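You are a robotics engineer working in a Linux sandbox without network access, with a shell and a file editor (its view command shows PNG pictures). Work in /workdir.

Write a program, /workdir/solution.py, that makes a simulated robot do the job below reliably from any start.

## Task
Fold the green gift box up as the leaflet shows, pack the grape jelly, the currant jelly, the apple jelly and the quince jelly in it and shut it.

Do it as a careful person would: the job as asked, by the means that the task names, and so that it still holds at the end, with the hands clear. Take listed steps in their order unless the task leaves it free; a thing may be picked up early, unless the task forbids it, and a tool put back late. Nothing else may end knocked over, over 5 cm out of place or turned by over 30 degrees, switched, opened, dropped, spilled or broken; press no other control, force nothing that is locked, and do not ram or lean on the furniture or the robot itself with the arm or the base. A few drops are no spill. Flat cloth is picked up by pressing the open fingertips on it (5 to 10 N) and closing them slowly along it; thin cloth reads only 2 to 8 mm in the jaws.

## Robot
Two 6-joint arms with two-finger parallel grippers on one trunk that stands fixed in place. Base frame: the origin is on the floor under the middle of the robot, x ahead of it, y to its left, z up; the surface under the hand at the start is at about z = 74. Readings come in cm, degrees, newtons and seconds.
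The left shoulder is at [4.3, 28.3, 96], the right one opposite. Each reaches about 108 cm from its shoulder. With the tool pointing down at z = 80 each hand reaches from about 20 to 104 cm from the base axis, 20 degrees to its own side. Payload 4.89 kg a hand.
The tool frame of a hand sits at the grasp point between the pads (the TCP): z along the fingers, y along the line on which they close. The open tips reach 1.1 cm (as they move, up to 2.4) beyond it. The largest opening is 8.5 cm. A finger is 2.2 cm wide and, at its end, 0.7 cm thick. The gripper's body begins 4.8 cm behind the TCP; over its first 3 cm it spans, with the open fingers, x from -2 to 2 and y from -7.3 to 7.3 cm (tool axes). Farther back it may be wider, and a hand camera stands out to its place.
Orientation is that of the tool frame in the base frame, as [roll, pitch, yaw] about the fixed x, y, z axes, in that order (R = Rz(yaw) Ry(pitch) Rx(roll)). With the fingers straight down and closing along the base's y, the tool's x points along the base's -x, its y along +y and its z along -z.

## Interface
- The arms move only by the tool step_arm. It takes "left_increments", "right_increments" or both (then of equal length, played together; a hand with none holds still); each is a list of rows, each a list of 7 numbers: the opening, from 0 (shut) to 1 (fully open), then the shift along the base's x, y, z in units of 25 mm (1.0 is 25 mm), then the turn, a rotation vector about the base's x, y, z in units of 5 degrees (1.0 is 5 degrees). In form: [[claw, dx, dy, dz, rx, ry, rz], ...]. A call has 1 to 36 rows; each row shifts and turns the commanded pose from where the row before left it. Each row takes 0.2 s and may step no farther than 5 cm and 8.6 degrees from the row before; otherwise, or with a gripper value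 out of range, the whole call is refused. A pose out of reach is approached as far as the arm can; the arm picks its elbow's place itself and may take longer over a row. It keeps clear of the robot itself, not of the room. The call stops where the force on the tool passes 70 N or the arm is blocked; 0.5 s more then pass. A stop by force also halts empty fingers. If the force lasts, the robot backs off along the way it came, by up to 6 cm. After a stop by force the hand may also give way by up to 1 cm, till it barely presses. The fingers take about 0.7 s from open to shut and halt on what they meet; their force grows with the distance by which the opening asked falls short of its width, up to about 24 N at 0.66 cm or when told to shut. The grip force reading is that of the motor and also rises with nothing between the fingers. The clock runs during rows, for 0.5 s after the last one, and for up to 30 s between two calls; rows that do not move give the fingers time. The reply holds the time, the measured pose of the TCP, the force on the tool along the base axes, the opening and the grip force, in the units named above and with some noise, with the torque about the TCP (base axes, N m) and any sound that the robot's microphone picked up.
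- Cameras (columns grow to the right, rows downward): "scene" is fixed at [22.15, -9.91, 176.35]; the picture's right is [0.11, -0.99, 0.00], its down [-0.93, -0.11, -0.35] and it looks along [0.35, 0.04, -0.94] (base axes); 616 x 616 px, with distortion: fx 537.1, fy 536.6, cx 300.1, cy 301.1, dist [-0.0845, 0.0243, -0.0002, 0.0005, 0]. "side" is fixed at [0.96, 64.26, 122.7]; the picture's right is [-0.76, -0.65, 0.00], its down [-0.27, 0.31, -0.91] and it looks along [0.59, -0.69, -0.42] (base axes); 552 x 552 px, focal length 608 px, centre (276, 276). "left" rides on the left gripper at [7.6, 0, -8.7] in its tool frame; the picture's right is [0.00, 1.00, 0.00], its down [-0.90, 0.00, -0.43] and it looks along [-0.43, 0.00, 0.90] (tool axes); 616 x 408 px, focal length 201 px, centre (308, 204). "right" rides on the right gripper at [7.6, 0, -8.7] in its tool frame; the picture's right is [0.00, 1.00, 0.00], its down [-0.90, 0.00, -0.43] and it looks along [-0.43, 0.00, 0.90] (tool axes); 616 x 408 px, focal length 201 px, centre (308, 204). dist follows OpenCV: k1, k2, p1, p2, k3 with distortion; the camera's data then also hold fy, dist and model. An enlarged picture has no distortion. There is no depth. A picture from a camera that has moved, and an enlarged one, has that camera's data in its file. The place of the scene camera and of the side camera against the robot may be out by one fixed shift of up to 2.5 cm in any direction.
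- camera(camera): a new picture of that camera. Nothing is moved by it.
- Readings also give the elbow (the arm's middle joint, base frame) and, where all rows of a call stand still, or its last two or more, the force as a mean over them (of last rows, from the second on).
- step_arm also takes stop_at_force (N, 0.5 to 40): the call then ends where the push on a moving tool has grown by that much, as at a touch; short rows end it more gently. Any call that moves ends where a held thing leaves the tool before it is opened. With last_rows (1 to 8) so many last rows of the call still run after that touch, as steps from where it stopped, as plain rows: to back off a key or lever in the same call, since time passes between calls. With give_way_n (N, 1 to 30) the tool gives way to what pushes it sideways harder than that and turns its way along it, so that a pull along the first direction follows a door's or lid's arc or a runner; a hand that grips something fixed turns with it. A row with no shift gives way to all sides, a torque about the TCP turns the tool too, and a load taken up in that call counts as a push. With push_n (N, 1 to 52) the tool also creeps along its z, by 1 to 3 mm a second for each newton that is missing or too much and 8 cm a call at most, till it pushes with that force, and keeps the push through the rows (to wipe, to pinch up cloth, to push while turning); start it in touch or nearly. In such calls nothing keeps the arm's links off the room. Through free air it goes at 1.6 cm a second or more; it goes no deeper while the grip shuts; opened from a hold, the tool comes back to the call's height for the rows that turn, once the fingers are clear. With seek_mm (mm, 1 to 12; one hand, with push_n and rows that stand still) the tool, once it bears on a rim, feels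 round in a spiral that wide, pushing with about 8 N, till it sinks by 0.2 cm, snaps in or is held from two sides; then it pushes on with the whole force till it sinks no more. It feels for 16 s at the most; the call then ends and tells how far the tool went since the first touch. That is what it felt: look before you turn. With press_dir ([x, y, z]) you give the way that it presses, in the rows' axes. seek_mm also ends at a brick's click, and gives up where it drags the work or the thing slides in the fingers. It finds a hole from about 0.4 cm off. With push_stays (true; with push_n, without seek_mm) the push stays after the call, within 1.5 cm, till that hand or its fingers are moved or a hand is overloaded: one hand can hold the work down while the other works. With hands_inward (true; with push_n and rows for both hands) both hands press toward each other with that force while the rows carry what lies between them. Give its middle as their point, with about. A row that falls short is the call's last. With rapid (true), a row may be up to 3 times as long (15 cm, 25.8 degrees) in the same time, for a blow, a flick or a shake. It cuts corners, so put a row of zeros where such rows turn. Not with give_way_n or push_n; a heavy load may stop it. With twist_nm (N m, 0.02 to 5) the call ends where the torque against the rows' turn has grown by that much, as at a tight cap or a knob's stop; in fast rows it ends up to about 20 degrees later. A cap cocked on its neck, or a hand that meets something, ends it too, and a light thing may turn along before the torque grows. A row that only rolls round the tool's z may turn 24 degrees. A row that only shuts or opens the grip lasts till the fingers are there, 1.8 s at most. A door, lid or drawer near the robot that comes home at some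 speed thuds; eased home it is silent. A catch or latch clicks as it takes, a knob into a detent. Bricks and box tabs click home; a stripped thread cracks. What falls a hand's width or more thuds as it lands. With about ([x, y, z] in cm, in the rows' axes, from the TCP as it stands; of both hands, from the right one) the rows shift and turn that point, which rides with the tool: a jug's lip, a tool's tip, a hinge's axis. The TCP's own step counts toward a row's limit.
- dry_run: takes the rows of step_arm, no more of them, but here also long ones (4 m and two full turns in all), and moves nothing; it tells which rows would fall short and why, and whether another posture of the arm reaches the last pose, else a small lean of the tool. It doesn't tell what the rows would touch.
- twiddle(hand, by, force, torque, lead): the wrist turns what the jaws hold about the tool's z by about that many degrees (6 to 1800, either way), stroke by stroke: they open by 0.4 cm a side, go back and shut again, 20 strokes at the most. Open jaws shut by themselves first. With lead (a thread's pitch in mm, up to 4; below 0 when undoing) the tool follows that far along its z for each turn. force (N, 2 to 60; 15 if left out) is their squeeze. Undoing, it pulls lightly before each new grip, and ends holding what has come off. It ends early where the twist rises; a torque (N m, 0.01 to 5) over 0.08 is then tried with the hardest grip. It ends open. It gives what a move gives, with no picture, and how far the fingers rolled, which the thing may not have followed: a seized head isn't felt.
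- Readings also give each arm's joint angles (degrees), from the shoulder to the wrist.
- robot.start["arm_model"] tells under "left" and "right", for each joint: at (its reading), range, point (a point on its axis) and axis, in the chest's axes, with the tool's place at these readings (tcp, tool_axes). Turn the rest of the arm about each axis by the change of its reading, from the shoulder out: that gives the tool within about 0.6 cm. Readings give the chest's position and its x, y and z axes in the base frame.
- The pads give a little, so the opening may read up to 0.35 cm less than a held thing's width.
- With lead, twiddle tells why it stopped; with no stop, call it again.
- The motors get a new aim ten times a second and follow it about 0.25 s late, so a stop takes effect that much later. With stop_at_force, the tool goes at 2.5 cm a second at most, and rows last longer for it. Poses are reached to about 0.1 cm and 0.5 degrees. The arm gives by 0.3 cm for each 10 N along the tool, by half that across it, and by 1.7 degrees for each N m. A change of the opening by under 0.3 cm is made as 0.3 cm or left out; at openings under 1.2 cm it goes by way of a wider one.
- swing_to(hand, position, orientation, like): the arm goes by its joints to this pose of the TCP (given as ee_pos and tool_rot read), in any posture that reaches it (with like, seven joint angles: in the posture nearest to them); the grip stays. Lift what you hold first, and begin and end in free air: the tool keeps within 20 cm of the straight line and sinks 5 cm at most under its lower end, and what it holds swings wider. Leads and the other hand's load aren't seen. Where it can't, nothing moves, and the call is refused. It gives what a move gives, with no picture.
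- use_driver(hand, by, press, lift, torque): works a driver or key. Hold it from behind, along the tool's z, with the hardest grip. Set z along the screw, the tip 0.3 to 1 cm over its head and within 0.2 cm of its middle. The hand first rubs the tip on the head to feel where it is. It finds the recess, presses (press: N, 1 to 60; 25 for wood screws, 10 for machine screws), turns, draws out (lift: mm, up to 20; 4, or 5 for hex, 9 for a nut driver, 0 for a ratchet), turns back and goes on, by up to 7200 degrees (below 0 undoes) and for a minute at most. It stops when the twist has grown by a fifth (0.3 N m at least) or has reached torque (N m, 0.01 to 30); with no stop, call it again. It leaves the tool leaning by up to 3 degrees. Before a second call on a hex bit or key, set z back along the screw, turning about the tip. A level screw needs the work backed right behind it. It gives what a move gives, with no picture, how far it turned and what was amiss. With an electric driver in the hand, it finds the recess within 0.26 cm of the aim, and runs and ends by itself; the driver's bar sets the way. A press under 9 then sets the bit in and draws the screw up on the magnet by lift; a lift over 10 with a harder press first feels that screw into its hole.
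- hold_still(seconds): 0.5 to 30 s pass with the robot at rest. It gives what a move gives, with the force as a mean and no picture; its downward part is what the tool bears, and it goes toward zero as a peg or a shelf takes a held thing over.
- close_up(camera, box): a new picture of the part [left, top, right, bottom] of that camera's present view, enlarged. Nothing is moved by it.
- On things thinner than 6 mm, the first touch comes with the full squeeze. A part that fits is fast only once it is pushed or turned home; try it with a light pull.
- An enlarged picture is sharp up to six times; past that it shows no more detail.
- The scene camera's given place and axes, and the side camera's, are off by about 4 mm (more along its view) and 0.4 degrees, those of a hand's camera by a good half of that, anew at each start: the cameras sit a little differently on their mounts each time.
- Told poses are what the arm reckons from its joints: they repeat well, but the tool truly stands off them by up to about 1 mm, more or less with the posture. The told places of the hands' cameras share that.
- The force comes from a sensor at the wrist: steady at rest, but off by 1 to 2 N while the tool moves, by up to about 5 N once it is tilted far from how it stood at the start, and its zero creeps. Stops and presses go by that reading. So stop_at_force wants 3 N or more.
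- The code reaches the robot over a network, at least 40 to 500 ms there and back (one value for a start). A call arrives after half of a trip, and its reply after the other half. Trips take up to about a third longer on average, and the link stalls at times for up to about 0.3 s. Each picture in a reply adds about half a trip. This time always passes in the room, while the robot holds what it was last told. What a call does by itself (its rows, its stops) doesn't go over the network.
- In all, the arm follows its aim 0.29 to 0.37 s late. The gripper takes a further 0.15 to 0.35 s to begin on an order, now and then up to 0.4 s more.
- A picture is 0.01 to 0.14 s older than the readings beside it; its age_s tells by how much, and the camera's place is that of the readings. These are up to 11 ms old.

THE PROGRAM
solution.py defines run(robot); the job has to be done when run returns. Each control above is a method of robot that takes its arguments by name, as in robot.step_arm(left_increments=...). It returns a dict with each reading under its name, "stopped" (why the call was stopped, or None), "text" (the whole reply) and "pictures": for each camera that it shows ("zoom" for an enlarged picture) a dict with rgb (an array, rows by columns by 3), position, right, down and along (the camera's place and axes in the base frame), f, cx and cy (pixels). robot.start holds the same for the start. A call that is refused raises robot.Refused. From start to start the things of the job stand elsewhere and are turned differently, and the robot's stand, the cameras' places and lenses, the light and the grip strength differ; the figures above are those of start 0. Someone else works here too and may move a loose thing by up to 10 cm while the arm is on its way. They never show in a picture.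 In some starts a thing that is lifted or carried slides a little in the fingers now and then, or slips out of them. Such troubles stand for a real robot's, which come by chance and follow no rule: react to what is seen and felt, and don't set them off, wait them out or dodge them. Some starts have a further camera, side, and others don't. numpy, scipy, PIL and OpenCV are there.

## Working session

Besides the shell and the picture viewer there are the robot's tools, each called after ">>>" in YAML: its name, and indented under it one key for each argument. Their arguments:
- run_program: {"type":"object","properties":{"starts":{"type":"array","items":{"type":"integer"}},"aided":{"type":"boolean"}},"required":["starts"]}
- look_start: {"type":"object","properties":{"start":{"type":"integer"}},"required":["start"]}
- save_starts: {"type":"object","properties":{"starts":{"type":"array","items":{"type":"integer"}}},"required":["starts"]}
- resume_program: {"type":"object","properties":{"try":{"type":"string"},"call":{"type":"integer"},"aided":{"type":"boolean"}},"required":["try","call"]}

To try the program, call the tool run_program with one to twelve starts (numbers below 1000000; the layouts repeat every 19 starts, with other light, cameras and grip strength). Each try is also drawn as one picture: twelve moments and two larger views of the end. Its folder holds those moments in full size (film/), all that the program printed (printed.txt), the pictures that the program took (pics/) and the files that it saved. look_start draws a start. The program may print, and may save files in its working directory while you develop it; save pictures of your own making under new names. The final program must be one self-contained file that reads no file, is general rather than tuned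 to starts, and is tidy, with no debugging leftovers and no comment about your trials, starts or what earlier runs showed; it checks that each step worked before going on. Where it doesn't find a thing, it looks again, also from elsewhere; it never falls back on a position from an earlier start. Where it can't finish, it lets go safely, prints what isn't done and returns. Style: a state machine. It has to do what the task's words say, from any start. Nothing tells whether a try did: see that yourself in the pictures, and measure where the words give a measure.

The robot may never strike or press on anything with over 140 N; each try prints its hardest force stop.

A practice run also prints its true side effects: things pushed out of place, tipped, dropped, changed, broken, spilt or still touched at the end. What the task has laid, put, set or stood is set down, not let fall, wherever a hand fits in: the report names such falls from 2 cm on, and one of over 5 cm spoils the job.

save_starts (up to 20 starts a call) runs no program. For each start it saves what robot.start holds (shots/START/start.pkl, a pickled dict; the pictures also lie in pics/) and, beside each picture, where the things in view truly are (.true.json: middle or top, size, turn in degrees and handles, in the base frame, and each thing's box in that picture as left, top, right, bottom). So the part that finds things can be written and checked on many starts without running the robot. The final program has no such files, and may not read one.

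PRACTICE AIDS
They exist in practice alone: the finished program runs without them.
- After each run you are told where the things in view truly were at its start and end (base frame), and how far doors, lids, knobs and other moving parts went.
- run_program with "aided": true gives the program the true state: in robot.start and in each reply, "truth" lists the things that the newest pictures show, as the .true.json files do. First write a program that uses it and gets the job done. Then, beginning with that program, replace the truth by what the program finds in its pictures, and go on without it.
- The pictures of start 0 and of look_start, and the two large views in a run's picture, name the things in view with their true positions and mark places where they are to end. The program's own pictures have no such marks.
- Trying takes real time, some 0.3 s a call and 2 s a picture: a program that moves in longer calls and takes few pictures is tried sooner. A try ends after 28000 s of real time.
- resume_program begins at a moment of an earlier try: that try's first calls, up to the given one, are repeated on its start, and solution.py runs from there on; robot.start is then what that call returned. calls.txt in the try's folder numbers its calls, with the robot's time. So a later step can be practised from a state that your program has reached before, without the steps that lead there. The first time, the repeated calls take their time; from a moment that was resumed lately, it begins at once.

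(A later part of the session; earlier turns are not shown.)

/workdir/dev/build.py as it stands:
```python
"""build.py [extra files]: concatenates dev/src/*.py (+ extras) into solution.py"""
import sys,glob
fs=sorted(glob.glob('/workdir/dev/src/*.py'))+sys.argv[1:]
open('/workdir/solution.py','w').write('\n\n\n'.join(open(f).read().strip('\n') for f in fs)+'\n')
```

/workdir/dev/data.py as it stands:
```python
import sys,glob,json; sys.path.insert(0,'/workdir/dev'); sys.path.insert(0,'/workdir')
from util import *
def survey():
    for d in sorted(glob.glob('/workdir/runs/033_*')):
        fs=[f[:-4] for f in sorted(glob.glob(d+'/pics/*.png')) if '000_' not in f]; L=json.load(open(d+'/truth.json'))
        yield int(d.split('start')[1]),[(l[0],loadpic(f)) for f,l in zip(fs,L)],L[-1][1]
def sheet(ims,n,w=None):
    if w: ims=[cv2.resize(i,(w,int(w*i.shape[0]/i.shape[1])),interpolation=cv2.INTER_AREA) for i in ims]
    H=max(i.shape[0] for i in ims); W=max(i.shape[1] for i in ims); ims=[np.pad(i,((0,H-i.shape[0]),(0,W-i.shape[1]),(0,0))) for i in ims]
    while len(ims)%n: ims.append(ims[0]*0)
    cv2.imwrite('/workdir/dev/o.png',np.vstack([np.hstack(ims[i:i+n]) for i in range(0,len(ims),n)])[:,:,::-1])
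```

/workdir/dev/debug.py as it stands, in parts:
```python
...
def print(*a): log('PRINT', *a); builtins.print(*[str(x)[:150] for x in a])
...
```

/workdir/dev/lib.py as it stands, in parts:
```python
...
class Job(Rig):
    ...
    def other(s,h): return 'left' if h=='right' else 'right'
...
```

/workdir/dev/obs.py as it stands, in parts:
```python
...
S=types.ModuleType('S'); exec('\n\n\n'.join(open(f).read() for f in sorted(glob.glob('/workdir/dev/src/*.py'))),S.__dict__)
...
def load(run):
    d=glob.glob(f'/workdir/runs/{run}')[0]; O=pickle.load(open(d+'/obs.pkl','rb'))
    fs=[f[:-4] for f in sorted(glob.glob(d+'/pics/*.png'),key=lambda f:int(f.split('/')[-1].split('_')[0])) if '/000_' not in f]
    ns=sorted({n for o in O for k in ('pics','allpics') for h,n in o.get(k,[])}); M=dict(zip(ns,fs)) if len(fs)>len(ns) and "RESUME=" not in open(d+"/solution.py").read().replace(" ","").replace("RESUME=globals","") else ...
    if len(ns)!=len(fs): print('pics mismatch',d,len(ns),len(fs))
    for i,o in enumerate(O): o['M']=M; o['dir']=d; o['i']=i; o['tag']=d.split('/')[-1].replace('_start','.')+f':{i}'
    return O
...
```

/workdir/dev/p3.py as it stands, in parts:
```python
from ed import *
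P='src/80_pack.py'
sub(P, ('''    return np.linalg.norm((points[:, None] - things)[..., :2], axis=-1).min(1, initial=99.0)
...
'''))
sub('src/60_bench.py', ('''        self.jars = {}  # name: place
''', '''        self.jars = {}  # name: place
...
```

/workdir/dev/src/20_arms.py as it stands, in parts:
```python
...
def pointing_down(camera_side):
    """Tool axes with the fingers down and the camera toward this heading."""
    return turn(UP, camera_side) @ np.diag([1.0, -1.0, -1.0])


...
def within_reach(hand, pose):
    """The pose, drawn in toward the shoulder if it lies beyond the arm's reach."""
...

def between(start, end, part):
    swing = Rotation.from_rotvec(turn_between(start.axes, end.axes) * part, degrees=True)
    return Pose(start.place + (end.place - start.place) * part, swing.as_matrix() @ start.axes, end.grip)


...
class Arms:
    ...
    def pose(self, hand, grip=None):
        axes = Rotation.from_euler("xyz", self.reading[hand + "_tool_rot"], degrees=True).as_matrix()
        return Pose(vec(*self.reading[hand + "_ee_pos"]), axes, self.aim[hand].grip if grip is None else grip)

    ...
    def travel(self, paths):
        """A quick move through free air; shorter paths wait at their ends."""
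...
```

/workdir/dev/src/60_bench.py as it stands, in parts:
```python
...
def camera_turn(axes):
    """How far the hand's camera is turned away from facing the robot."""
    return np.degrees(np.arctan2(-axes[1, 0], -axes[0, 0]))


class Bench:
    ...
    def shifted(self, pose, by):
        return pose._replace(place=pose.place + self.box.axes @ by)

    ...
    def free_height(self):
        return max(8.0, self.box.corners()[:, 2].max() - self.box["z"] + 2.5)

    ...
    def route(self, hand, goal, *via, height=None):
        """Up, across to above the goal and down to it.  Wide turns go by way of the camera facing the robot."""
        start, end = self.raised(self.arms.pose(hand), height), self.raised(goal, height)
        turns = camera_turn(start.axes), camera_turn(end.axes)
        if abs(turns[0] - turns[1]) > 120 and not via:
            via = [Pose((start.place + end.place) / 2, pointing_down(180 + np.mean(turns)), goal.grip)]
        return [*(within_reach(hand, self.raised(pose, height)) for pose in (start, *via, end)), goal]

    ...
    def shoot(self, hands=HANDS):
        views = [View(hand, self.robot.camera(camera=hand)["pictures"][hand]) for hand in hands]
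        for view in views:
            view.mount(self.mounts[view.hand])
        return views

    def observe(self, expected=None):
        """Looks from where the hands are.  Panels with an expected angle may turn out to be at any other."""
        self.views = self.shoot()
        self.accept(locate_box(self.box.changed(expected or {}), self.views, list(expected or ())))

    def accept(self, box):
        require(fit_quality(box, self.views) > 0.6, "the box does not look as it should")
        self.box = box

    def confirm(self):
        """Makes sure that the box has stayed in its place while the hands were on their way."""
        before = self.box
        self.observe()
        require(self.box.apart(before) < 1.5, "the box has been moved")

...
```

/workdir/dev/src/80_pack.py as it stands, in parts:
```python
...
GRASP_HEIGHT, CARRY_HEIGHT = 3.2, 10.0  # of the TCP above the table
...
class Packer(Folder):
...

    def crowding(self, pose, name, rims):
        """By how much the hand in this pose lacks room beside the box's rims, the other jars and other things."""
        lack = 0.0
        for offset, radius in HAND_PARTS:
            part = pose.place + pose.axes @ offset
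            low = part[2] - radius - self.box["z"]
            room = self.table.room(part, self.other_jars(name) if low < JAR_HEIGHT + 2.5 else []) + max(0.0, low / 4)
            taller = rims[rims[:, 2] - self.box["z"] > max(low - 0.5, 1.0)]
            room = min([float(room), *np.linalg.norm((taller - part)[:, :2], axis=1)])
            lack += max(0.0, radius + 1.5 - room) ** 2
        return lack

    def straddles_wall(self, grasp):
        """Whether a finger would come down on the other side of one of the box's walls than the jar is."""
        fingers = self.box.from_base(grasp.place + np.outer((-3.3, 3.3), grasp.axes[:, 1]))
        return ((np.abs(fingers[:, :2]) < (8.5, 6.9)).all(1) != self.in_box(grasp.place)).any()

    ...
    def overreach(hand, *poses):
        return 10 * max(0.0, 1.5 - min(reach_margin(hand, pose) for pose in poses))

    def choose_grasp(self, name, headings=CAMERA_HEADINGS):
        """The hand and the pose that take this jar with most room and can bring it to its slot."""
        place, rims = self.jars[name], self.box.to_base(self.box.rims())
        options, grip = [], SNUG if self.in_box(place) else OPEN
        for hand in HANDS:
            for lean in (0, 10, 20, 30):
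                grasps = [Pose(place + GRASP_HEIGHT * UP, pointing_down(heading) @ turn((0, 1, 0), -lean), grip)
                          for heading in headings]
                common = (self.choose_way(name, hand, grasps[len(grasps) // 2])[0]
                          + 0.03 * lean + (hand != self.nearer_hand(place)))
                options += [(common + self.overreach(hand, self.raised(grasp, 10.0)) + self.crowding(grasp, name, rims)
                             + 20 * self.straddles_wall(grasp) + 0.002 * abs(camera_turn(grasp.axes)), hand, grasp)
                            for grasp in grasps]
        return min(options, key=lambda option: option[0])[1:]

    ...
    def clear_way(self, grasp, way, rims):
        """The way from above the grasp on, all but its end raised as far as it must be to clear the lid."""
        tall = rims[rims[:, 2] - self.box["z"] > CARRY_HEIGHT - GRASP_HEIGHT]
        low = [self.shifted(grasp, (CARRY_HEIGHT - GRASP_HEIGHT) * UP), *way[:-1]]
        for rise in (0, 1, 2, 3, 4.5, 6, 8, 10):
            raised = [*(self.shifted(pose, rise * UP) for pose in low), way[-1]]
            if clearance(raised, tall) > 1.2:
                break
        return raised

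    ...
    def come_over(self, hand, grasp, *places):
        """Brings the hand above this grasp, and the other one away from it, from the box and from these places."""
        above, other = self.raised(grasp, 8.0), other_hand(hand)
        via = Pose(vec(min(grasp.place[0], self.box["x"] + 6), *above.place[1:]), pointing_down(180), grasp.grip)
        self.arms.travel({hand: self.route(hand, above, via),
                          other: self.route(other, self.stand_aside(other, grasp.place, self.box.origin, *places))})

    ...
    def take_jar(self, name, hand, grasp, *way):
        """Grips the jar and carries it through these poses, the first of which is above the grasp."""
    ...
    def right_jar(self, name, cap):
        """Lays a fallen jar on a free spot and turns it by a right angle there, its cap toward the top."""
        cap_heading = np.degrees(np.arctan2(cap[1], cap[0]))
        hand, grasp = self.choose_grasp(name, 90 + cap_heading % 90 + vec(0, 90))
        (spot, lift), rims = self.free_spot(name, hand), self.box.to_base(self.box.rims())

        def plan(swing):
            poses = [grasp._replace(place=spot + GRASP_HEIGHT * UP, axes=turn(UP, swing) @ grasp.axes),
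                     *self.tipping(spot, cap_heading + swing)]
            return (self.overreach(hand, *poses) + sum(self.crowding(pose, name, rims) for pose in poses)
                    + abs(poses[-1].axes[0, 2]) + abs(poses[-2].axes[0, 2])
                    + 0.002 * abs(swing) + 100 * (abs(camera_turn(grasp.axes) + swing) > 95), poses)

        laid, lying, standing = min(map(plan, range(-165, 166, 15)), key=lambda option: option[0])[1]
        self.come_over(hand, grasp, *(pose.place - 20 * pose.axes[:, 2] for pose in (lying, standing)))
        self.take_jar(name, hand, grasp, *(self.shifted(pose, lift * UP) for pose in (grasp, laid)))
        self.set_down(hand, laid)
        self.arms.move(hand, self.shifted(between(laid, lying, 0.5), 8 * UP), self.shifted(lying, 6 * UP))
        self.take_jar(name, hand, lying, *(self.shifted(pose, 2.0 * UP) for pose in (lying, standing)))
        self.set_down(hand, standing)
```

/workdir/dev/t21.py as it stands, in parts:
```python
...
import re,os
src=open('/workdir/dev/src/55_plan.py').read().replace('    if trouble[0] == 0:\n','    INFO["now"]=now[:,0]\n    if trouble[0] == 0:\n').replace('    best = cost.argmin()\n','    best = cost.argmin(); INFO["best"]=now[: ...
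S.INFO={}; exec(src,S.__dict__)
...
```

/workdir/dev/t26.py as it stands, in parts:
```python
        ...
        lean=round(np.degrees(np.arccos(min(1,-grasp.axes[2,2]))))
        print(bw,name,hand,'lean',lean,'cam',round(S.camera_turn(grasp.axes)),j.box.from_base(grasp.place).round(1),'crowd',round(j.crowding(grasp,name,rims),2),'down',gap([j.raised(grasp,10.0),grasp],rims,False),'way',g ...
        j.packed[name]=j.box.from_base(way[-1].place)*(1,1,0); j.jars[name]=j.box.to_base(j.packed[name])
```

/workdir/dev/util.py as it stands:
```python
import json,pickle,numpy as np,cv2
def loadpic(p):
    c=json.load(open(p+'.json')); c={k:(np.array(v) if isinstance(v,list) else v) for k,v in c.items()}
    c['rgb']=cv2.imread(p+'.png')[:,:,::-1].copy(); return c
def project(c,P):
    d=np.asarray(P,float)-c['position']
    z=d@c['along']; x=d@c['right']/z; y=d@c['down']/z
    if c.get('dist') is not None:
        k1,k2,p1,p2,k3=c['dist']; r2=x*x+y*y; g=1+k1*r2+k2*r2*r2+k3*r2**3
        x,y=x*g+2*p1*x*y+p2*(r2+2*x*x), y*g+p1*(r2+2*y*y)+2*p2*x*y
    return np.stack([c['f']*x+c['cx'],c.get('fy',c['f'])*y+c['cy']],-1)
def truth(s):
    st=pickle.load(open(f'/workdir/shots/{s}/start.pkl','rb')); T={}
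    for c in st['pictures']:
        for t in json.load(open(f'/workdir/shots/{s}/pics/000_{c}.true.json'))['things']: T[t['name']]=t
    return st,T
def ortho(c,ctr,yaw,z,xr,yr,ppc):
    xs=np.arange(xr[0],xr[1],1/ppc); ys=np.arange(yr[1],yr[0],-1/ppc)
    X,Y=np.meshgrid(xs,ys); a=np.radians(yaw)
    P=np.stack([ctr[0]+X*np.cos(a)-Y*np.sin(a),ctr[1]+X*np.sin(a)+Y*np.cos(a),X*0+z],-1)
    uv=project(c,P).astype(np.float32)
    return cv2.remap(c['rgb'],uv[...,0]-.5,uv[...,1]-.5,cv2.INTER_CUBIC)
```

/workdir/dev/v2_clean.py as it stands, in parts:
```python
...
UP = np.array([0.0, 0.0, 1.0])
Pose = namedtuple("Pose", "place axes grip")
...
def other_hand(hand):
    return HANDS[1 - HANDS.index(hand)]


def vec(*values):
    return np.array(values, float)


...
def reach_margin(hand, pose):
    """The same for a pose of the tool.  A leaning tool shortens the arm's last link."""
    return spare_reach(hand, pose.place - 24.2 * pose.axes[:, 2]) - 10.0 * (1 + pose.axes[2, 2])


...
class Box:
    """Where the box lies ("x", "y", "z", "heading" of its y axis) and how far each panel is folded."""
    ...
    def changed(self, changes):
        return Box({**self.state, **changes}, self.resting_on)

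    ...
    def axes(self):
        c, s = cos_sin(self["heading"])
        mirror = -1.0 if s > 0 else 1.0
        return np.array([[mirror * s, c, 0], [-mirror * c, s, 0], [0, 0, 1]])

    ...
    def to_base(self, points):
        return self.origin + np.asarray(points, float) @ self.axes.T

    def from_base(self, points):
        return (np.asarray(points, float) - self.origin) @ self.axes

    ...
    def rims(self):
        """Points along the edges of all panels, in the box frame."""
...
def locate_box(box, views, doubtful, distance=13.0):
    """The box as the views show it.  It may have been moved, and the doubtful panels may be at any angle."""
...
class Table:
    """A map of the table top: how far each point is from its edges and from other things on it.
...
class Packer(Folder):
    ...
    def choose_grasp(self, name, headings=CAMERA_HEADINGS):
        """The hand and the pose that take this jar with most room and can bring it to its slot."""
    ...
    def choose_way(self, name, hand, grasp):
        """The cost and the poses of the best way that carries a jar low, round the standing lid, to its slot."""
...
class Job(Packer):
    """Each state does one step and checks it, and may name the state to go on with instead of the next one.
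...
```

```bash
cd /workdir && cat dev/ed.py && cat > dev/p4.py <<'EOF'
from ed import sub
B='/workdir/dev/src/'
def rep(f,a,b):
    s=open(B+f).read(); assert s.count(a)==1,(f,a,s.count(a)); open(B+f,'w').write(s.replace(a,b))
rep('60_bench.py','''    def observe(self, expected=None):
        """Looks from where the hands are.  Panels with an expected angle may turn out to be at any other."""
        self.views = self.shoot()
        self.accept(locate_box(self.box.changed(expected or {}), self.views, list(expected or ())))
''','''    def observe(self, expected=None, rounds=1):
        """Looks from where the hands are.  Panels with an expected angle may turn out to be at any other."""
        self.views, box = self.shoot(), self.box.changed(expected or {})
        for _ in range(rounds):
            box = locate_box(box, self.views, list(expected or ()))
        self.accept(box)
''')
rep('80_pack.py','''        self.observe()
        goal = way[-1]''','''        self.observe({"back wall": self.box["back wall"]}, rounds=2)  # the hand may have brushed the open lid
        goal = way[-1]''')
rep('20_arms.py','''def between(start, end, part):''','''def slant(pose):
    """The way back along the fingers on which the hand rises by one."""
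    return pose.axes[:, 2] / pose.axes[2, 2]


def drawn_back(pose, rise):
    return pose._replace(place=pose.place + rise * slant(pose))


def between(start, end, part):''')
rep('80_pack.py','''    def crowding(self, pose, name, rims):
        """By how much the hand in this pose lacks room beside the box's rims, the other jars and other things."""
''','''    def crowding(self, pose, name, rims, way_out=UP):
        """By how much the hand, in this pose and on its way out, lacks room beside the rims, jars and other things."""
''')
rep('80_pack.py','''            taller = rims[rims[:, 2] - self.box["z"] > max(low - 0.5, 1.0)]
            room = min([float(room), *np.linalg.norm((taller - part)[:, :2], axis=1)])
''','''            taller = rims[rims[:, 2] - self.box["z"] > max(low - 0.5, 1.0)] - part
            room = min([float(room), *np.linalg.norm(taller - taller[:, 2:] * way_out, axis=1)])
''')
rep('80_pack.py','''                options += [(common + self.overreach(hand, self.raised(grasp, 10.0)) + self.crowding(grasp, name, rims)
                             + 20 * self.straddles_wall(grasp) + 0.002 * abs(camera_turn(grasp.axes)), hand, grasp)
                            for grasp in grasps]
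''','''                options += [(common + self.overreach(hand, grasp, drawn_back(grasp, 8.0))
                             + self.crowding(grasp, name, rims, slant(grasp)) + 20 * self.straddles_wall(grasp)
                             + 0.002 * abs(camera_turn(grasp.axes)), hand, grasp) for grasp in grasps]
''')
rep('80_pack.py','''        low = [self.shifted(grasp, (CARRY_HEIGHT - GRASP_HEIGHT) * UP), *way[:-1]]
        for rise in (0, 1, 2, 3, 4.5, 6, 8, 10):
            raised = [*(self.shifted(pose, rise * UP) for pose in low), way[-1]]
''','''        for rise in (0, 1, 2, 3, 4.5, 6, 8, 10):
            raised = [drawn_back(grasp, CARRY_HEIGHT - GRASP_HEIGHT + rise),
                      *(self.shifted(pose, rise * UP) for pose in way[:-1]), way[-1]]
''')
rep('80_pack.py','''        above, other = self.raised(grasp, 8.0), other_hand(hand)
        via = Pose(vec(min(grasp.place[0], self.box["x"] + 6), *above.place[1:]), pointing_down(180), grasp.grip)
        self.arms.travel({hand: self.route(hand, above, via),
''','''        high, other = within_reach(hand, drawn_back(grasp, self.free_height() - 1.5)), other_hand(hand)
        via = Pose(vec(min(grasp.place[0], self.box["x"] + 6), *high.place[1:]), pointing_down(180), grasp.grip)
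        self.arms.travel({hand: [*self.route(hand, high, via), drawn_back(grasp, 6.2)],
''')
rep('80_pack.py','''        self.take_jar(name, hand, grasp, *(self.shifted(pose, lift * UP) for pose in (grasp, laid)))
''','''        self.take_jar(name, hand, grasp, drawn_back(grasp, lift), self.shifted(laid, lift * UP))
''')
EOF
python dev/p4.py && sed -i "s/gap(\[j.raised(grasp,10.0),grasp\],rims,False)/gap([S.drawn_back(grasp,j.free_height()-1.5),grasp],rims,False)/; s/j.crowding(grasp,name,rims)/j.crowding(grasp,name,rims,S.slant(grasp))/" dev/t26.py && python dev/t26.py | tail -12
```

```text
def sub(p,*pairs):
    p='/workdir/dev/'+p; s=open(p).read()
    for a,b in pairs:
        assert s.count(a)==1,(p,a,s.count(a)); s=s.replace(a,b)
    open(p,'w').write(s)
def between(p,start,end,new):
    p='/workdir/dev/'+p; s=open(p).read(); assert s.count(start)==1,(start,s.count(start)); i=s.index(start); j=s.index(end,i) if end else len(s)
    open(p,'w').write(s[:i]+new+s[j:])
31 grape left lean 20 cam -60 [-4.1 27.6  3.2] crowd 0.0 down (1.4, 'seg', 0, 'at', 19, 'part', 2) way (1.5, 'seg', 0, 'at', 0, 'part', 2) [(-2, 33, 18, -60), (-13, 28, 18, 6), (-13, 7, 18, 6), (-3, 4, 10, -84)]
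31 currant right lean 0 cam 0 [ 15.6 -33.8   3.2] crowd 0.0 down (19.6, 'seg', 0, 'at', 19, 'part', 3) way (1.1, 'seg', 2, 'at', 16, 'part', 8) [(16, -34, 10, 0), (-3, -34, 10, 6), (-3, -2, 10, -84)]
31 apple left lean 30 cam -90 [-11.3  23.5   3.2] crowd 0.13 down (1.4, 'seg', 0, 'at', 19, 'part', 2) way (1.6, 'seg', 1, 'at', 8, 'part', 0) [(-12, 31, 16, -90), (-12, 24, 16, 6), (-13, 7, 16, 6), (3, 4, 10, -84)]
31 quince right lean 0 cam 0 [ -2.5 -45.    3.2] crowd 0.0 down (29.8, 'seg', 0, 'at', 19, 'part', 3) way (1.1, 'seg', 2, 'at', 17, 'part', 8) [(-3, -45, 10, 0), (3, -45, 10, 6), (3, -2, 10, 96)]
35 grape left lean 20 cam -60 [-4.1 27.6  3.2] crowd 0.0 down (2.5, 'seg', 0, 'at', 18, 'part', 2) way (1.2, 'seg', 1, 'at', 12, 'part', 0) [(-2, 33, 18, -60), (-13, 28, 18, 6), (-13, 7, 18, 6), (-3, 4, 10, -84)]
35 currant right lean 0 cam 0 [ 15.6 -33.8   3.2] crowd 0.0 down (19.6, 'seg', 0, 'at', 19, 'part', 3) way (1.1, 'seg', 2, 'at', 16, 'part', 8) [(16, -34, 10, 0), (-3, -34, 10, 6), (-3, -2, 10, -84)]
35 apple left lean 20 cam -90 [-11.3  23.5   3.2] crowd 0.4 down (1.4, 'seg', 0, 'at', 18, 'part', 2) way (1.2, 'seg', 1, 'at', 7, 'part', 0) [(-12, 29, 18, -90), (-12, 24, 18, 6), (-13, 7, 18, 6), (3, 4, 10, 96)]
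35 quince right lean 0 cam 0 [ -2.5 -45.    3.2] crowd 0.0 down (29.8, 'seg', 0, 'at', 19, 'part', 3) way (1.1, 'seg', 2, 'at', 17, 'part', 8) [(-3, -45, 10, 0), (3, -45, 10, 6), (3, -2, 10, 96)]
34.5 grape left lean 20 cam -60 [-4.1 27.6  3.2] crowd 0.0 down (2.3, 'seg', 0, 'at', 19, 'part', 2) way (1.5, 'seg', 1, 'at', 12, 'part', 0) [(-2, 33, 18, -60), (-13, 28, 18, 6), (-13, 7, 18, 6), (-3, 4, 10, -84)]
34.5 currant right lean 0 cam 0 [ 15.6 -33.8   3.2] crowd 0.0 down (19.6, 'seg', 0, 'at', 19, 'part', 3) way (1.1, 'seg', 2, 'at', 16, 'part', 8) [(16, -34, 10, 0), (-3, -34, 10, 6), (-3, -2, 10, -84)]
34.5 apple left lean 20 cam -90 [-11.3  23.5   3.2] crowd 0.54 down (1.3, 'seg', 0, 'at', 18, 'part', 2) way (1.3, 'seg', 0, 'at', 0, 'part', 2) [(-12, 29, 18, -90), (-12, 24, 18, 6), (-13, 7, 18, 6), (3, 4, 10, 96)]
34.5 quince right lean 0 cam 0 [ -2.5 -45.    3.2] crowd 0.0 down (29.8, 'seg', 0, 'at', 19, 'part', 3) way (1.1, 'seg', 2, 'at', 17, 'part', 8) [(-3, -45, 10, 0), (3, -45, 10, 6), (3, -2, 10, 96)]
```

```bash
cd /workdir && cat > dev/t30.py <<'EOF'
from obs import *
import os
from multiprocessing import Pool
O=types.ModuleType('O'); exec(open('/workdir/dev/v2_clean.py').read(),O.__dict__)
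def gap(way,rims,jar=True):
    poses=[S.between(a,b,p) for a,b in zip(way,way[1:]) for p in np.linspace(0.05,1,20)]
    P=S.HAND_PARTS+([(S.vec(0,0,1.2),2.3)] if jar else [])
    off=np.array([p[0] for p in P]); rad=np.array([p[1] for p in P])
    parts=np.array([p.place+off@p.axes.T for p in poses]); return float((np.linalg.norm(parts[:,:,None]-rims,axis=-1).min(-1)-rad).min())
def one(d):
    n=int(d.split('start')[1]); out=[]
    if not os.path.exists(d+'/saved.pkl'): return out
    sv=pickle.load(open(d+'/saved.pkl','rb'))
    got=[st for st in sv.values() if st['state']=='pack the grape jelly'][:1]
    if not got or len(got[0]['jars'])<4: return out
    st=got[0]; res={}
    for M in (O,S):
        j=M.Job.__new__(M.Job); j.table=M.Table.__new__(M.Table); j.table.__dict__=st['table']; j.box=M.Box(st['box']); j.jars=dict(st['jars']); j.packed={}
        rims=j.box.to_base(j.box.rims())
        for name in S.JELLIES:
            hand,grasp=j.choose_grasp(name); cost,way=j.choose_way(name,hand,grasp)
            top=S.drawn_back(grasp,j.free_height()-1.5) if M is S else j.raised(grasp)
            res.setdefault(name,[]).append((hand[0],round(np.degrees(np.arccos(min(1,-grasp.axes[2,2])))),round(S.camera_turn(grasp.axes)),round(gap([top,grasp],rims,False),1),round(gap([grasp,*way],rims),1),round(float(min(S.reach_margin(hand,p) for p in [grasp,*way])),1)))
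            j.packed[name]=j.box.from_base(way[-1].place)*(1,1,0); j.jars[name]=j.box.to_base(j.packed[name])
    return [(d[-11:],n%19,name,*r) for name,r in res.items()]
if __name__=='__main__':
    with Pool(2) as p: R=sum(p.map(one,sorted(glob.glob('/workdir/runs/04[015]_start*')+glob.glob('/workdir/runs/03[679]_start*'))),[])
    print(len(R),sorted({r[1] for r in R}))
    for r in sorted(R,key=lambda r:r[1]):
        if r[3][:3]!=r[4][:3] or min(r[4][3:5])<0.9 or r[4][5]<0.8: print(*r)
EOF
timeout 570 python dev/t30.py
```

```text
204 [0, 1, 2, 3, 4, 5, 6, 7, 8, 9, 10, 11, 12, 13, 14, 15, 16, 17, 18]
037_start60 3 quince ('r', 0, 0, 0.3, 0.6, 6.3) ('r', 0, 0, 0.3, 0.6, 6.3)
039_start79 3 quince ('r', 0, 0, 0.3, 0.6, 6.4) ('r', 0, 0, 0.3, 0.6, 6.4)
039_start80 4 grape ('l', 0, 0, 0.2, 0.6, 5.4) ('l', 0, 0, 0.2, 0.6, 5.4)
037_start62 5 grape ('l', 0, 0, 0.2, 0.6, 17.3) ('l', 0, 0, 0.2, 0.6, 17.3)
039_start84 8 grape ('l', 0, 0, 0.2, 0.5, 15.8) ('l', 0, 0, 0.2, 0.5, 15.8)
037_start66 9 grape ('l', 0, 0, 0.3, 0.6, 6.5) ('l', 0, 0, 0.3, 0.6, 6.5)
037_start66 9 quince ('r', 0, 0, 0.5, 0.8, 3.8) ('r', 0, 0, 0.5, 0.8, 3.8)
045_start88 12 grape ('l', 20, -75, 1.7, 1.6, 3.4) ('l', 20, -60, 2.0, 1.2, 3.8)
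045_start88 12 apple ('l', 30, -75, -0.3, -0.3, 6.2) ('l', 30, -90, 2.0, 1.4, 6.6)
037_start71 14 quince ('r', 0, 0, 0.3, 0.6, 19.6) ('r', 0, 0, 0.3, 0.6, 19.6)
037_start72 15 quince ('r', 0, 0, 0.3, 0.6, 25.0) ('r', 0, 0, 0.3, 0.6, 25.0)
037_start73 16 grape ('l', 0, 0, 0.5, 0.8, 17.1) ('l', 0, 0, 0.5, 0.8, 17.1)
```

```bash
cd /workdir && python dev/build.py && python dev/lint.py solution.py; awk 'length>120' solution.py | head; md5sum solution.py; cp solution.py dev/v3_clean.py
```

```text
ARITY 419 mean rim, deeper, outer = (self.across(self.evidence, edges, (k - 1, k + 1)).mean(1) for k in (-6, -11, 6))
ARITY 953 mean via = [Pose((start.place + end.place) / 2, pointing_down(180 + np.mean(turns)), goal.grip)]
unused def __getitem__
aad2ebe67cd404cd2f9864075f9d01e3  solution.py
```

>>> run_program:
  starts: [123,124,125,127,128,129,130,132,137,145,164,183]

```text
start 123: the program ran to its end; ended at 712 s after 350 calls; force stops 0; side effects: none; picture: runs/050_start123/film.png
truly, at the start (base frame, cm): green gift box middle [74.7, -4.5, 74.1], turned -177.0 degrees; grape jelly middle [65.4, 17.2, 76.0], turned 47.0 degrees; green gift box inside top [74.7, -4.7, 74.3], turned -177.0 degrees; currant jelly middle [86.6, -45.1, 76.0], turned -155.0 degrees; apple jelly middle [78.8, 20.2, 76.0], turned 85.0 degrees; quince jelly middle [82.4, -37.7, 76.0], turned 5.0 degrees; green gift box lid flap middle [76.0, -32.9, 74.1], turned to 0.0 degrees (shut 90.0, open 0.0); green gift box right front ear middle [63.1, 5.0, 74.1], turned to -0.0 degrees (shut 90.0, open 0.0); green gift box inner wall middle [74.0, 11.2, 74.1], turned to -0.0 degrees (shut 90.0, open 0.0); green gift box wall top middle [74.2, 8.3, 74.1], turned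 to -0.0 degrees (shut 90.0, open 0.0); green gift box right lid wing middle [65.5, -24.7, 74.1], turned to 0.0 degrees (shut 90.0, open 0.0); yellow round brick middle [64.5, -60.7, 75.2], turned -86.0 degrees; green gift box front wall middle [74.3, 5.4, 74.1], turned to -0.0 degrees (shut 90.0, open 0.0); green gift box lid middle [75.6, -23.9, 74.1], turned to 0.0 degrees (shut 90.0, open 0.0); red two-by-four building plate middle [71.3, -62.0, 74.5], turned -90.0 degrees; black two-by-four brick middle [58.3, -62.2, 75.2], turned 93.0 degrees
truly, at the end (base frame, cm): green gift box middle [69.2, -4.8, 74.1], turned -179.0 degrees; grape jelly middle [72.5, -2.7, 76.3], turned 138.0 degrees; green gift box inside top [69.2, -5.0, 74.3], turned -179.0 degrees; currant jelly middle [72.6, -8.2, 76.3], turned -64.0 degrees; apple jelly middle [65.9, -3.0, 76.3], turned -4.0 degrees; quince jelly middle [65.7, -8.2, 76.3], turned 97.0 degrees; green gift box wall top middle [69.0, 2.3, 79.3], turned to 87.3 degrees (shut 90.0, open 0.0); green gift box front wall middle [69.0, 2.6, 76.7], turned to 89.4 degrees (shut 90.0, open 0.0); green gift box back wall middle [69.3, -12.3, 76.7], turned to 87.6 degrees (shut 90.0, open 0.0); green gift box inner wall middle [69.0, 1.9, 76.8], turned to 91.9 degrees (shut 90.0, open 0.0); green gift box lid flap middle [69.0, 1.5, 76.9], turned to 86.5 degrees (shut 90.0, open 0.0); green gift box left front ear middle [74.7, 2.4, 76.7], turned to 89.6 degrees (shut 90.0, open 0.0); green gift box right back ear middle [63.5, -12.0, 76.7], turned to 89.5 degrees (shut 90.0, open 0.0); green gift box right front ear middle [63.3, 2.2, 76.7], turned to 89.6 degrees (shut 90.0, open 0.0); green gift box left back ear middle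 [75.1, -11.8, 76.7], turned to 89.5 degrees (shut 90.0, open 0.0); green gift box lid middle [69.2, -5.5, 79.2], turned to 93.2 degrees (shut 90.0, open 0.0)
truly, parts that move: green gift box lid flap turns from 90 (shut) to 0 (open) degrees: 0 at the start, 0 to 106.7 on the way, 86.5 at the end; green gift box right front ear turns from 90 (shut) to 0 (open) degrees: -0 at the start, -73.1 to 149.4 on the way, 89.6 at the end; green gift box inner wall turns from 90 (shut) to 0 (open) degrees: -0 at the start, -0 to 108.9 on the way, 91.9 at the end; green gift box wall top turns from 90 (shut) to 0 (open) degrees: -0 at the start, -0 to 98.1 on the way, 87.3 at the end; green gift box right lid wing turns from 90 (shut) to 0 (open) degrees: 0 at the start, 0 to 158.8 on the way, 94 at the end; green gift box front wall turns from 90 (shut) to 0 (open) degrees: -0 at the start, -0 to 90.5 on the way, 89.4 at the end; green gift box lid turns from 90 (shut) to 0 (open) degrees: 0 at the start, -0.3 to 93.2 on the way, 93.2 at the end; green gift box right back ear turns from 90 (shut) to 0 (open) degrees: 0 at the start, -73 to 149.6 on the way, 89.5 at the end
The box is folded, packed and shut.

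start 124: the program ran to its end; ended at 819 s after 369 calls; force stops 0; side effects: none; picture: runs/050_start124/film.png
truly, at the start (base frame, cm): green gift box middle [68.7, 1.5, 74.1], turned 148.0 degrees; grape jelly middle [58.2, 20.0, 76.0], turned 27.0 degrees; green gift box inside top [68.6, 1.4, 74.3], turned 148.0 degrees; currant jelly middle [58.3, -40.8, 76.0], turned 47.0 degrees; apple jelly middle [74.7, 27.9, 76.0], turned -176.0 degrees; quince jelly middle [92.3, -27.9, 76.0], turned 124.0 degrees; green gift box right front ear middle [64.6, 16.0, 74.1], turned to -0.0 degrees (shut 90.0, open 0.0); green gift box right side middle [59.3, 7.5, 74.1], turned to 0.0 degrees (shut 90.0, open 0.0); green gift box front wall middle [74.1, 9.9, 74.1], turned to -0.0 degrees (shut 90.0, open 0.0); green gift box wall top middle [75.6, 12.4, 74.1], turned to -0.0 degrees (shut 90.0, open 0.0); green gift box inner wall middle [77.2, 14.8, 74.1], turned to -0.0 degrees (shut 90.0, open 0.0); green gift box right back ear middle [54.0, -0.9, 74.1], turned to 0.0 degrees (shut 90.0, open 0.0); green gift box lid flap middle [53.5, -22.5, 74.1], turned to 0.0 degrees (shut 90.0, open 0.0); green gift box lid middle [58.3, -14.9, 74.1], turned to -0.0 degrees (shut 90.0, open 0.0); green gift box right lid wing middle [49.6, -9.7, 74.1], turned to 0.0 degrees (shut 90.0, open 0.0); green gift box back wall middle [63.4, -6.9, 74.1], turned to -0.0 degrees (shut 90.0, open 0.0)
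truly, at the end (base frame, cm): green gift box middle [70.2, -4.6, 74.1], turned -179.0 degrees; grape jelly middle [73.6, -2.4, 76.3], turned 118.0 degrees; green gift box inside top [70.2, -4.7, 74.3], turned -179.0 degrees; currant jelly middle [73.7, -7.9, 76.3], turned 2.0 degrees; apple jelly middle [67.0, -3.0, 76.3], turned 95.0 degrees; quince jelly middle [66.9, -8.1, 76.3], turned -145.0 degrees; green gift box wall top middle [70.2, 2.5, 79.3], turned to 87.0 degrees (shut 90.0, open 0.0); yellow round brick middle [64.5, -50.7, 75.2], turned -86.0 degrees; green gift box back wall middle [70.3, -12.1, 76.7], turned to 87.6 degrees (shut 90.0, open 0.0); green gift box front wall middle [70.1, 2.9, 76.7], turned to 89.4 degrees (shut 90.0, open 0.0); green gift box inner wall middle [70.2, 2.1, 76.8], turned to 92.2 degrees (shut 90.0, open 0.0); green gift box right back ear middle [64.5, -11.7, 76.7], turned to 89.5 degrees (shut 90.0, open 0.0); red two-by-four building plate middle [71.3, -52.0, 74.5], turned -90.0 degrees; green gift box lid flap middle [70.2, 1.7, 77.0], turned to 86.8 degrees (shut 90.0, open 0.0); green gift box left back ear middle [76.1, -11.6, 76.7], turned to 89.5 degrees (shut 90.0, open 0.0); green gift box left front ear middle [75.9, 2.6, 76.7], turned to 89.6 degrees (shut 90.0, open 0.0)
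truly, parts that move: green gift box right front ear turns from 90 (shut) to 0 (open) degrees: -0 at the start, -71 to 153.1 on the way, 89.6 at the end; green gift box right side turns from 90 (shut) to 0 (open) degrees: 0 at the start, 0 to 158.5 on the way, 90.1 at the end; green gift box front wall turns from 90 (shut) to 0 (open) degrees: -0 at the start, -0 to 90.5 on the way, 89.4 at the end; green gift box wall top turns from 90 (shut) to 0 (open) degrees: -0 at the start, -0 to 98.1 on the way, 87 at the end; green gift box inner wall turns from 90 (shut) to 0 (open) degrees: -0 at the start, -0 to 108.9 on the way, 92.2 at the end; green gift box right back ear turns from 90 (shut) to 0 (open) degrees: 0 at the start, -71 to 153.5 on the way, 89.5 at the end; green gift box lid flap turns from 90 (shut) to 0 (open) degrees: 0 at the start, 0 to 107 on the way, 86.8 at the end; green gift box lid turns from 90 (shut) to 0 (open) degrees: -0 at the start, -0.3 to 92.9 on the way, 92.9 at the end
The box is folded, packed and shut.

start 125: the program ran to its end; ended at 719 s after 337 calls; force stops 0; side effects: none; picture: runs/050_start125/film.png
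truly, at the start (base frame, cm): green gift box middle [69.6, 3.4, 74.1], turned -156.0 degrees; grape jelly middle [84.3, 20.5, 76.0], turned -94.0 degrees; green gift box inside top [69.7, 3.2, 74.3], turned -156.0 degrees; currant jelly middle [67.0, -33.1, 76.0], turned 123.0 degrees; apple jelly middle [87.1, 29.7, 76.0], turned 98.0 degrees; quince jelly middle [87.2, -39.0, 76.0], turned 101.0 degrees; green gift box inner wall middle [63.1, 17.7, 74.1], turned to -0.0 degrees (shut 90.0, open 0.0); green gift box wall top middle [64.3, 15.1, 74.1], turned to -0.0 degrees (shut 90.0, open 0.0); green gift box right lid wing middle [68.6, -18.8, 74.1], turned to 0.0 degrees (shut 90.0, open 0.0); green gift box front wall middle [65.5, 12.5, 74.1], turned to -0.0 degrees (shut 90.0, open 0.0); green gift box right back ear middle [63.5, -10.3, 74.1], turned to 0.0 degrees (shut 90.0, open 0.0); green gift box left front ear middle [75.7, 17.1, 74.1], turned to -0.0 degrees (shut 90.0, open 0.0); green gift box right front ear middle [55.3, 7.8, 74.1], turned to -0.0 degrees (shut 90.0, open 0.0); green gift box lid middle [77.7, -14.3, 74.1], turned to 0.0 degrees (shut 90.0, open 0.0); green gift box lid flap middle [81.4, -22.5, 74.1], turned to 0.0 degrees (shut 90.0, open 0.0); green gift box right side middle [59.4, -1.3, 74.1], turned to -0.0 degrees (shut 90.0, open 0.0)
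truly, at the end (base frame, cm): green gift box middle [69.5, 2.9, 74.1], turned -171.0 degrees; grape jelly middle [72.5, 5.4, 76.3], turned 5.0 degrees; green gift box inside top [69.5, 2.7, 74.3], turned -171.0 degrees; currant jelly middle [73.3, -0.2, 76.3], turned 43.0 degrees; apple jelly middle [65.8, 4.1, 76.3], turned -162.0 degrees; quince jelly middle [66.9, -1.2, 76.3], turned -160.0 degrees; green gift box wall top middle [68.4, 9.9, 79.3], turned to 86.6 degrees (shut 90.0, open 0.0); green gift box left front ear middle [74.0, 10.8, 76.7], turned to 89.6 degrees (shut 90.0, open 0.0); green gift box front wall middle [68.3, 10.2, 76.7], turned to 89.4 degrees (shut 90.0, open 0.0); green gift box right back ear middle [64.9, -5.1, 76.7], turned to 89.5 degrees (shut 90.0, open 0.0); green gift box back wall middle [70.7, -4.6, 76.7], turned to 87.7 degrees (shut 90.0, open 0.0); green gift box inner wall middle [68.4, 9.5, 76.8], turned to 92.6 degrees (shut 90.0, open 0.0); green gift box lid flap middle [68.5, 9.0, 76.7], turned to 85.7 degrees (shut 90.0, open 0.0); green gift box right front ear middle [62.7, 8.9, 76.7], turned to 89.6 degrees (shut 90.0, open 0.0); green gift box left back ear middle [76.4, -3.2, 76.7], turned to 89.5 degrees (shut 90.0, open 0.0); green gift box lid middle [69.6, 2.2, 79.0], turned to 94.1 degrees (shut 90.0, open 0.0)
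truly, parts that move: green gift box inner wall turns from 90 (shut) to 0 (open) degrees: -0 at the start, -0 to 108.9 on the way, 92.6 at the end; green gift box wall top turns from 90 (shut) to 0 (open) degrees: -0 at the start, -0 to 98.2 on the way, 86.6 at the end; green gift box right lid wing turns from 90 (shut) to 0 (open) degrees: 0 at the start, 0 to 158.6 on the way, 94 at the end; green gift box front wall turns from 90 (shut) to 0 (open) degrees: -0 at the start, -0 to 90.5 on the way, 89.4 at the end; green gift box right back ear turns from 90 (shut) to 0 (open) degrees: 0 at the start, -70.8 to 151.8 on the way, 89.5 at the end; green gift box left front ear turns from 90 (shut) to 0 (open) degrees: -0 at the start, -68 to 152 on the way, 89.6 at the end; green gift box right front ear turns from 90 (shut) to 0 (open) degrees: -0 at the start, -70.9 to 149.6 on the way, 89.6 at the end; green gift box lid turns from 90 (shut) to 0 (open) degrees: 0 at the start, -0.3 to 94.1 on the way, 94.1 at the end
The box is folded, packed and shut.

start 127: the program ran to its end; ended at 771 s after 351 calls; force stops 0; side effects: none; picture: runs/050_start127/film.png
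truly, at the start (base frame, cm): green gift box middle [73.9, 6.4, 74.1], turned 164.0 degrees; grape jelly middle [78.5, 40.7, 76.0], turned 93.0 degrees; green gift box inside top [73.8, 6.2, 74.3], turned 164.0 degrees; currant jelly middle [94.4, -14.8, 76.0], turned -67.0 degrees; apple jelly middle [84.5, 39.7, 76.0], turned 88.0 degrees; quince jelly middle [84.7, -21.4, 76.0], turned 123.0 degrees; green gift box lid flap middle [66.1, -20.9, 74.1], turned to 0.0 degrees (shut 90.0, open 0.0); green gift box right lid wing middle [58.8, -9.8, 74.1], turned to 0.0 degrees (shut 90.0, open 0.0); green gift box lid middle [68.6, -12.3, 74.1], turned to 0.0 degrees (shut 90.0, open 0.0); green gift box left lid wing middle [78.3, -15.3, 74.1], turned to 0.0 degrees (shut 90.0, open 0.0); green gift box back wall middle [71.2, -3.2, 74.1], turned to -0.0 degrees (shut 90.0, open 0.0); green gift box right back ear middle [60.4, -0.1, 74.1], turned to 0.0 degrees (shut 90.0, open 0.0); green gift box right front ear middle [65.8, 19.1, 74.1], turned to -0.0 degrees (shut 90.0, open 0.0); yellow round brick middle [69.6, -40.6, 75.2], turned -86.0 degrees; black two-by-four brick middle [63.3, -42.1, 75.2], turned 93.0 degrees; green gift box left back ear middle [82.0, -6.2, 74.1], turned to 0.0 degrees (shut 90.0, open 0.0)
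truly, at the end (base frame, cm): green gift box middle [72.0, 11.6, 74.1], turned -176.0 degrees; grape jelly middle [75.2, 13.7, 76.3], turned -172.0 degrees; green gift box inside top [72.0, 11.4, 74.3], turned -176.0 degrees; currant jelly middle [75.6, 8.1, 76.3], turned -153.0 degrees; apple jelly middle [68.4, 13.3, 76.3], turned 2.0 degrees; quince jelly middle [68.9, 7.9, 76.3], turned 37.0 degrees; green gift box wall top middle [71.5, 18.6, 79.3], turned to 87.8 degrees (shut 90.0, open 0.0); green gift box front wall middle [71.5, 19.0, 76.7], turned to 89.4 degrees (shut 90.0, open 0.0); green gift box inner wall middle [71.5, 18.3, 76.8], turned to 91.4 degrees (shut 90.0, open 0.0); green gift box lid flap middle [71.6, 17.8, 76.9], turned to 86.4 degrees (shut 90.0, open 0.0); green gift box right front ear middle [65.8, 18.3, 76.7], turned to 89.6 degrees (shut 90.0, open 0.0); green gift box left front ear middle [77.2, 19.0, 76.7], turned to 89.6 degrees (shut 90.0, open 0.0); yellow round brick middle [69.6, -40.6, 75.2], turned -86.0 degrees; green gift box back wall middle [72.5, 4.0, 76.7], turned to 87.6 degrees (shut 90.0, open 0.0); green gift box right back ear middle [66.7, 4.1, 76.7], turned to 89.5 degrees (shut 90.0, open 0.0); black two-by-four brick middle [63.3, -42.1, 75.2], turned 93.0 degrees
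truly, parts that move: green gift box lid flap turns from 90 (shut) to 0 (open) degrees: 0 at the start, 0 to 106.7 on the way, 86.4 at the end; green gift box right lid wing turns from 90 (shut) to 0 (open) degrees: 0 at the start, 0 to 158.2 on the way, 93.7 at the end; green gift box lid turns from 90 (shut) to 0 (open) degrees: 0 at the start, -0.3 to 93.4 on the way, 93.4 at the end; green gift box left lid wing turns from 90 (shut) to 0 (open) degrees: 0 at the start, 0 to 159.1 on the way, 94.2 at the end; green gift box back wall turns from 90 (shut) to 0 (open) degrees: -0 at the start, -0.2 to 90.5 on the way, 87.6 at the end; green gift box right back ear turns from 90 (shut) to 0 (open) degrees: 0 at the start, -72.2 to 151.6 on the way, 89.5 at the end; green gift box right front ear turns from 90 (shut) to 0 (open) degrees: -0 at the start, -72.2 to 150.4 on the way, 89.6 at the end; green gift box left back ear turns from 90 (shut) to 0 (open) degrees: 0 at the start, -68 to 150.6 on the way, 89.5 at the end
The box is folded, packed and shut.

start 128: the program ran to its end; ended at 791 s after 365 calls; force stops 0; side effects: none; picture: runs/050_start128/film.png
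truly, at the start (base frame, cm): green gift box middle [67.3, 1.4, 74.1], turned -150.0 degrees; grape jelly middle [53.6, 31.1, 76.0], turned 54.0 degrees; green gift box inside top [67.4, 1.2, 74.3], turned -150.0 degrees; currant jelly middle [57.2, -17.7, 76.0], turned -27.0 degrees; apple jelly middle [71.0, 36.5, 76.0], turned 157.0 degrees; quince jelly middle [73.8, -28.8, 76.0], turned -175.0 degrees; green gift box right back ear middle [62.5, -12.8, 74.1], turned to 0.0 degrees (shut 90.0, open 0.0); green gift box right lid wing middle [68.3, -20.8, 74.1], turned to 0.0 degrees (shut 90.0, open 0.0); green gift box right side middle [57.6, -4.2, 74.1], turned to -0.0 degrees (shut 90.0, open 0.0); green gift box back wall middle [72.3, -7.3, 74.1], turned to -0.0 degrees (shut 90.0, open 0.0); green gift box lid middle [77.0, -15.5, 74.1], turned to 0.0 degrees (shut 90.0, open 0.0); green gift box right front ear middle [52.6, 4.4, 74.1], turned to -0.0 degrees (shut 90.0, open 0.0); yellow round brick middle [59.5, -40.7, 75.2], turned -86.0 degrees; green gift box lid flap middle [81.5, -23.3, 74.1], turned to 0.0 degrees (shut 90.0, open 0.0); black two-by-four brick middle [53.3, -42.2, 75.2], turned 93.0 degrees; green gift box left front ear middle [72.0, 15.6, 74.1], turned to -0.0 degrees (shut 90.0, open 0.0)
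truly, at the end (base frame, cm): green gift box middle [71.4, 9.4, 74.1], turned -177.0 degrees; grape jelly middle [74.7, 11.7, 76.3], turned 147.0 degrees; green gift box inside top [71.4, 9.3, 74.3], turned -177.0 degrees; currant jelly middle [75.0, 6.0, 76.3], turned 66.0 degrees; apple jelly middle [67.9, 11.1, 76.3], turned 65.0 degrees; quince jelly middle [68.2, 5.6, 76.3], turned 104.0 degrees; green gift box wall top middle [71.0, 16.5, 79.3], turned to 88.5 degrees (shut 90.0, open 0.0); green gift box front wall middle [71.0, 16.9, 76.7], turned to 89.4 degrees (shut 90.0, open 0.0); green gift box inner wall middle [71.0, 16.1, 76.8], turned to 90.7 degrees (shut 90.0, open 0.0); green gift box lid flap middle [71.0, 15.7, 77.0], turned to 86.8 degrees (shut 90.0, open 0.0); green gift box left front ear middle [76.7, 16.8, 76.7], turned to 89.6 degrees (shut 90.0, open 0.0); green gift box right front ear middle [65.3, 16.2, 76.7], turned to 89.6 degrees (shut 90.0, open 0.0); green gift box back wall middle [71.8, 1.9, 76.7], turned to 87.6 degrees (shut 90.0, open 0.0); green gift box right back ear middle [65.9, 2.0, 76.7], turned to 89.5 degrees (shut 90.0, open 0.0); green gift box left back ear middle [77.5, 2.6, 76.7], turned to 89.5 degrees (shut 90.0, open 0.0); red two-by-four building plate middle [66.3, -42.0, 74.5], turned -90.0 degrees
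truly, parts that move: green gift box right back ear turns from 90 (shut) to 0 (open) degrees: 0 at the start, -71.2 to 150.7 on the way, 89.5 at the end; green gift box right lid wing turns from 90 (shut) to 0 (open) degrees: 0 at the start, 0 to 156.4 on the way, 92.6 at the end; green gift box right side turns from 90 (shut) to 0 (open) degrees: -0 at the start, -0 to 158.6 on the way, 90.1 at the end; green gift box back wall turns from 90 (shut) to 0 (open) degrees: -0 at the start, -0.1 to 90.5 on the way, 87.6 at the end; green gift box lid turns from 90 (shut) to 0 (open) degrees: 0 at the start, -0.7 to 92.9 on the way, 92.9 at the end; green gift box right front ear turns from 90 (shut) to 0 (open) degrees: -0 at the start, -71.2 to 153.7 on the way, 89.6 at the end; green gift box lid flap turns from 90 (shut) to 0 (open) degrees: 0 at the start, 0 to 105.5 on the way, 86.8 at the end; green gift box left front ear turns from 90 (shut) to 0 (open) degrees: -0 at the start, -69.2 to 151.7 on the way, 89.6 at the end
The box is folded, packed and shut.

start 129: the program ran to its end; ended at 759 s after 362 calls; force stops 0; side effects: none; picture: runs/050_start129/film.png
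truly, at the start (base frame, cm): green gift box middle [65.7, -13.9, 74.1], turned 24.0 degrees; grape jelly middle [57.8, 28.6, 76.0], turned -150.0 degrees; green gift box inside top [65.7, -13.7, 74.3], turned 24.0 degrees; currant jelly middle [76.3, -45.3, 76.0], turned -115.0 degrees; apple jelly middle [72.3, 27.8, 76.0], turned -179.0 degrees; quince jelly middle [67.6, -37.9, 76.0], turned -158.0 degrees; green gift box lid flap middle [54.4, 12.2, 74.1], turned to 0.0 degrees (shut 90.0, open 0.0); green gift box inner wall middle [72.0, -28.3, 74.1], turned to -0.0 degrees (shut 90.0, open 0.0); yellow round brick middle [59.5, -55.7, 75.2], turned -86.0 degrees; green gift box right lid wing middle [67.1, 8.3, 74.1], turned to 0.0 degrees (shut 90.0, open 0.0); red two-by-four building plate middle [66.3, -57.0, 74.5], turned -90.0 degrees; green gift box left front ear middle [59.5, -27.5, 74.1], turned to -0.0 degrees (shut 90.0, open 0.0); green gift box lid middle [58.0, 3.9, 74.1], turned to 0.0 degrees (shut 90.0, open 0.0); green gift box wall top middle [70.9, -25.7, 74.1], turned to -0.0 degrees (shut 90.0, open 0.0); green gift box front wall middle [69.7, -23.0, 74.1], turned to -0.0 degrees (shut 90.0, open 0.0); black two-by-four brick middle [53.3, -57.2, 75.2], turned 93.0 degrees
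truly, at the end (base frame, cm): green gift box middle [62.4, -11.4, 74.1], turned -3.0 degrees; grape jelly middle [65.9, -7.8, 76.3], turned 118.0 degrees; green gift box inside top [62.4, -11.2, 74.3], turned -3.0 degrees; currant jelly middle [65.4, -13.6, 76.3], turned 152.0 degrees; apple jelly middle [59.0, -7.6, 76.3], turned 88.0 degrees; quince jelly middle [59.0, -13.2, 76.3], turned -71.0 degrees; yellow round brick middle [59.5, -55.7, 75.2], turned -86.0 degrees; green gift box wall top middle [62.0, -18.5, 79.3], turned to 87.2 degrees (shut 90.0, open 0.0); red two-by-four building plate middle [66.3, -57.0, 74.5], turned -90.0 degrees; green gift box front wall middle [62.0, -18.8, 76.7], turned to 89.4 degrees (shut 90.0, open 0.0); green gift box inner wall middle [62.0, -18.1, 76.8], turned to 92.0 degrees (shut 90.0, open 0.0); green gift box right front ear middle [67.7, -18.8, 76.7], turned to 89.6 degrees (shut 90.0, open 0.0); black two-by-four brick middle [53.3, -57.2, 75.2], turned 93.0 degrees; green gift box lid flap middle [62.0, -17.7, 77.0], turned to 86.7 degrees (shut 90.0, open 0.0); green gift box left front ear middle [56.3, -18.2, 76.7], turned to 89.6 degrees (shut 90.0, open 0.0); green gift box back wall middle [62.7, -3.9, 76.7], turned to 87.6 degrees (shut 90.0, open 0.0)
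truly, parts that move: green gift box lid flap turns from 90 (shut) to 0 (open) degrees: 0 at the start, 0 to 106.7 on the way, 86.7 at the end; green gift box inner wall turns from 90 (shut) to 0 (open) degrees: -0 at the start, -0 to 109.2 on the way, 92 at the end; green gift box right lid wing turns from 90 (shut) to 0 (open) degrees: 0 at the start, 0 to 157.1 on the way, 93 at the end; green gift box left front ear turns from 90 (shut) to 0 (open) degrees: -0 at the start, -72.6 to 144.7 on the way, 89.6 at the end; green gift box lid turns from 90 (shut) to 0 (open) degrees: 0 at the start, -0.3 to 93.1 on the way, 93.1 at the end; green gift box wall top turns from 90 (shut) to 0 (open) degrees: -0 at the start, -0 to 98.2 on the way, 87.2 at the end; green gift box front wall turns from 90 (shut) to 0 (open) degrees: -0 at the start, -0 to 90.5 on the way, 89.4 at the end; green gift box left side turns from 90 (shut) to 0 (open) degrees: -0 at the start, -0 to 159 on the way, 90 at the end
The box is folded, packed and shut.

start 130: the program ran to its end; ended at 885 s after 371 calls; force stops 0; side effects: none; picture: runs/050_start130/film.png
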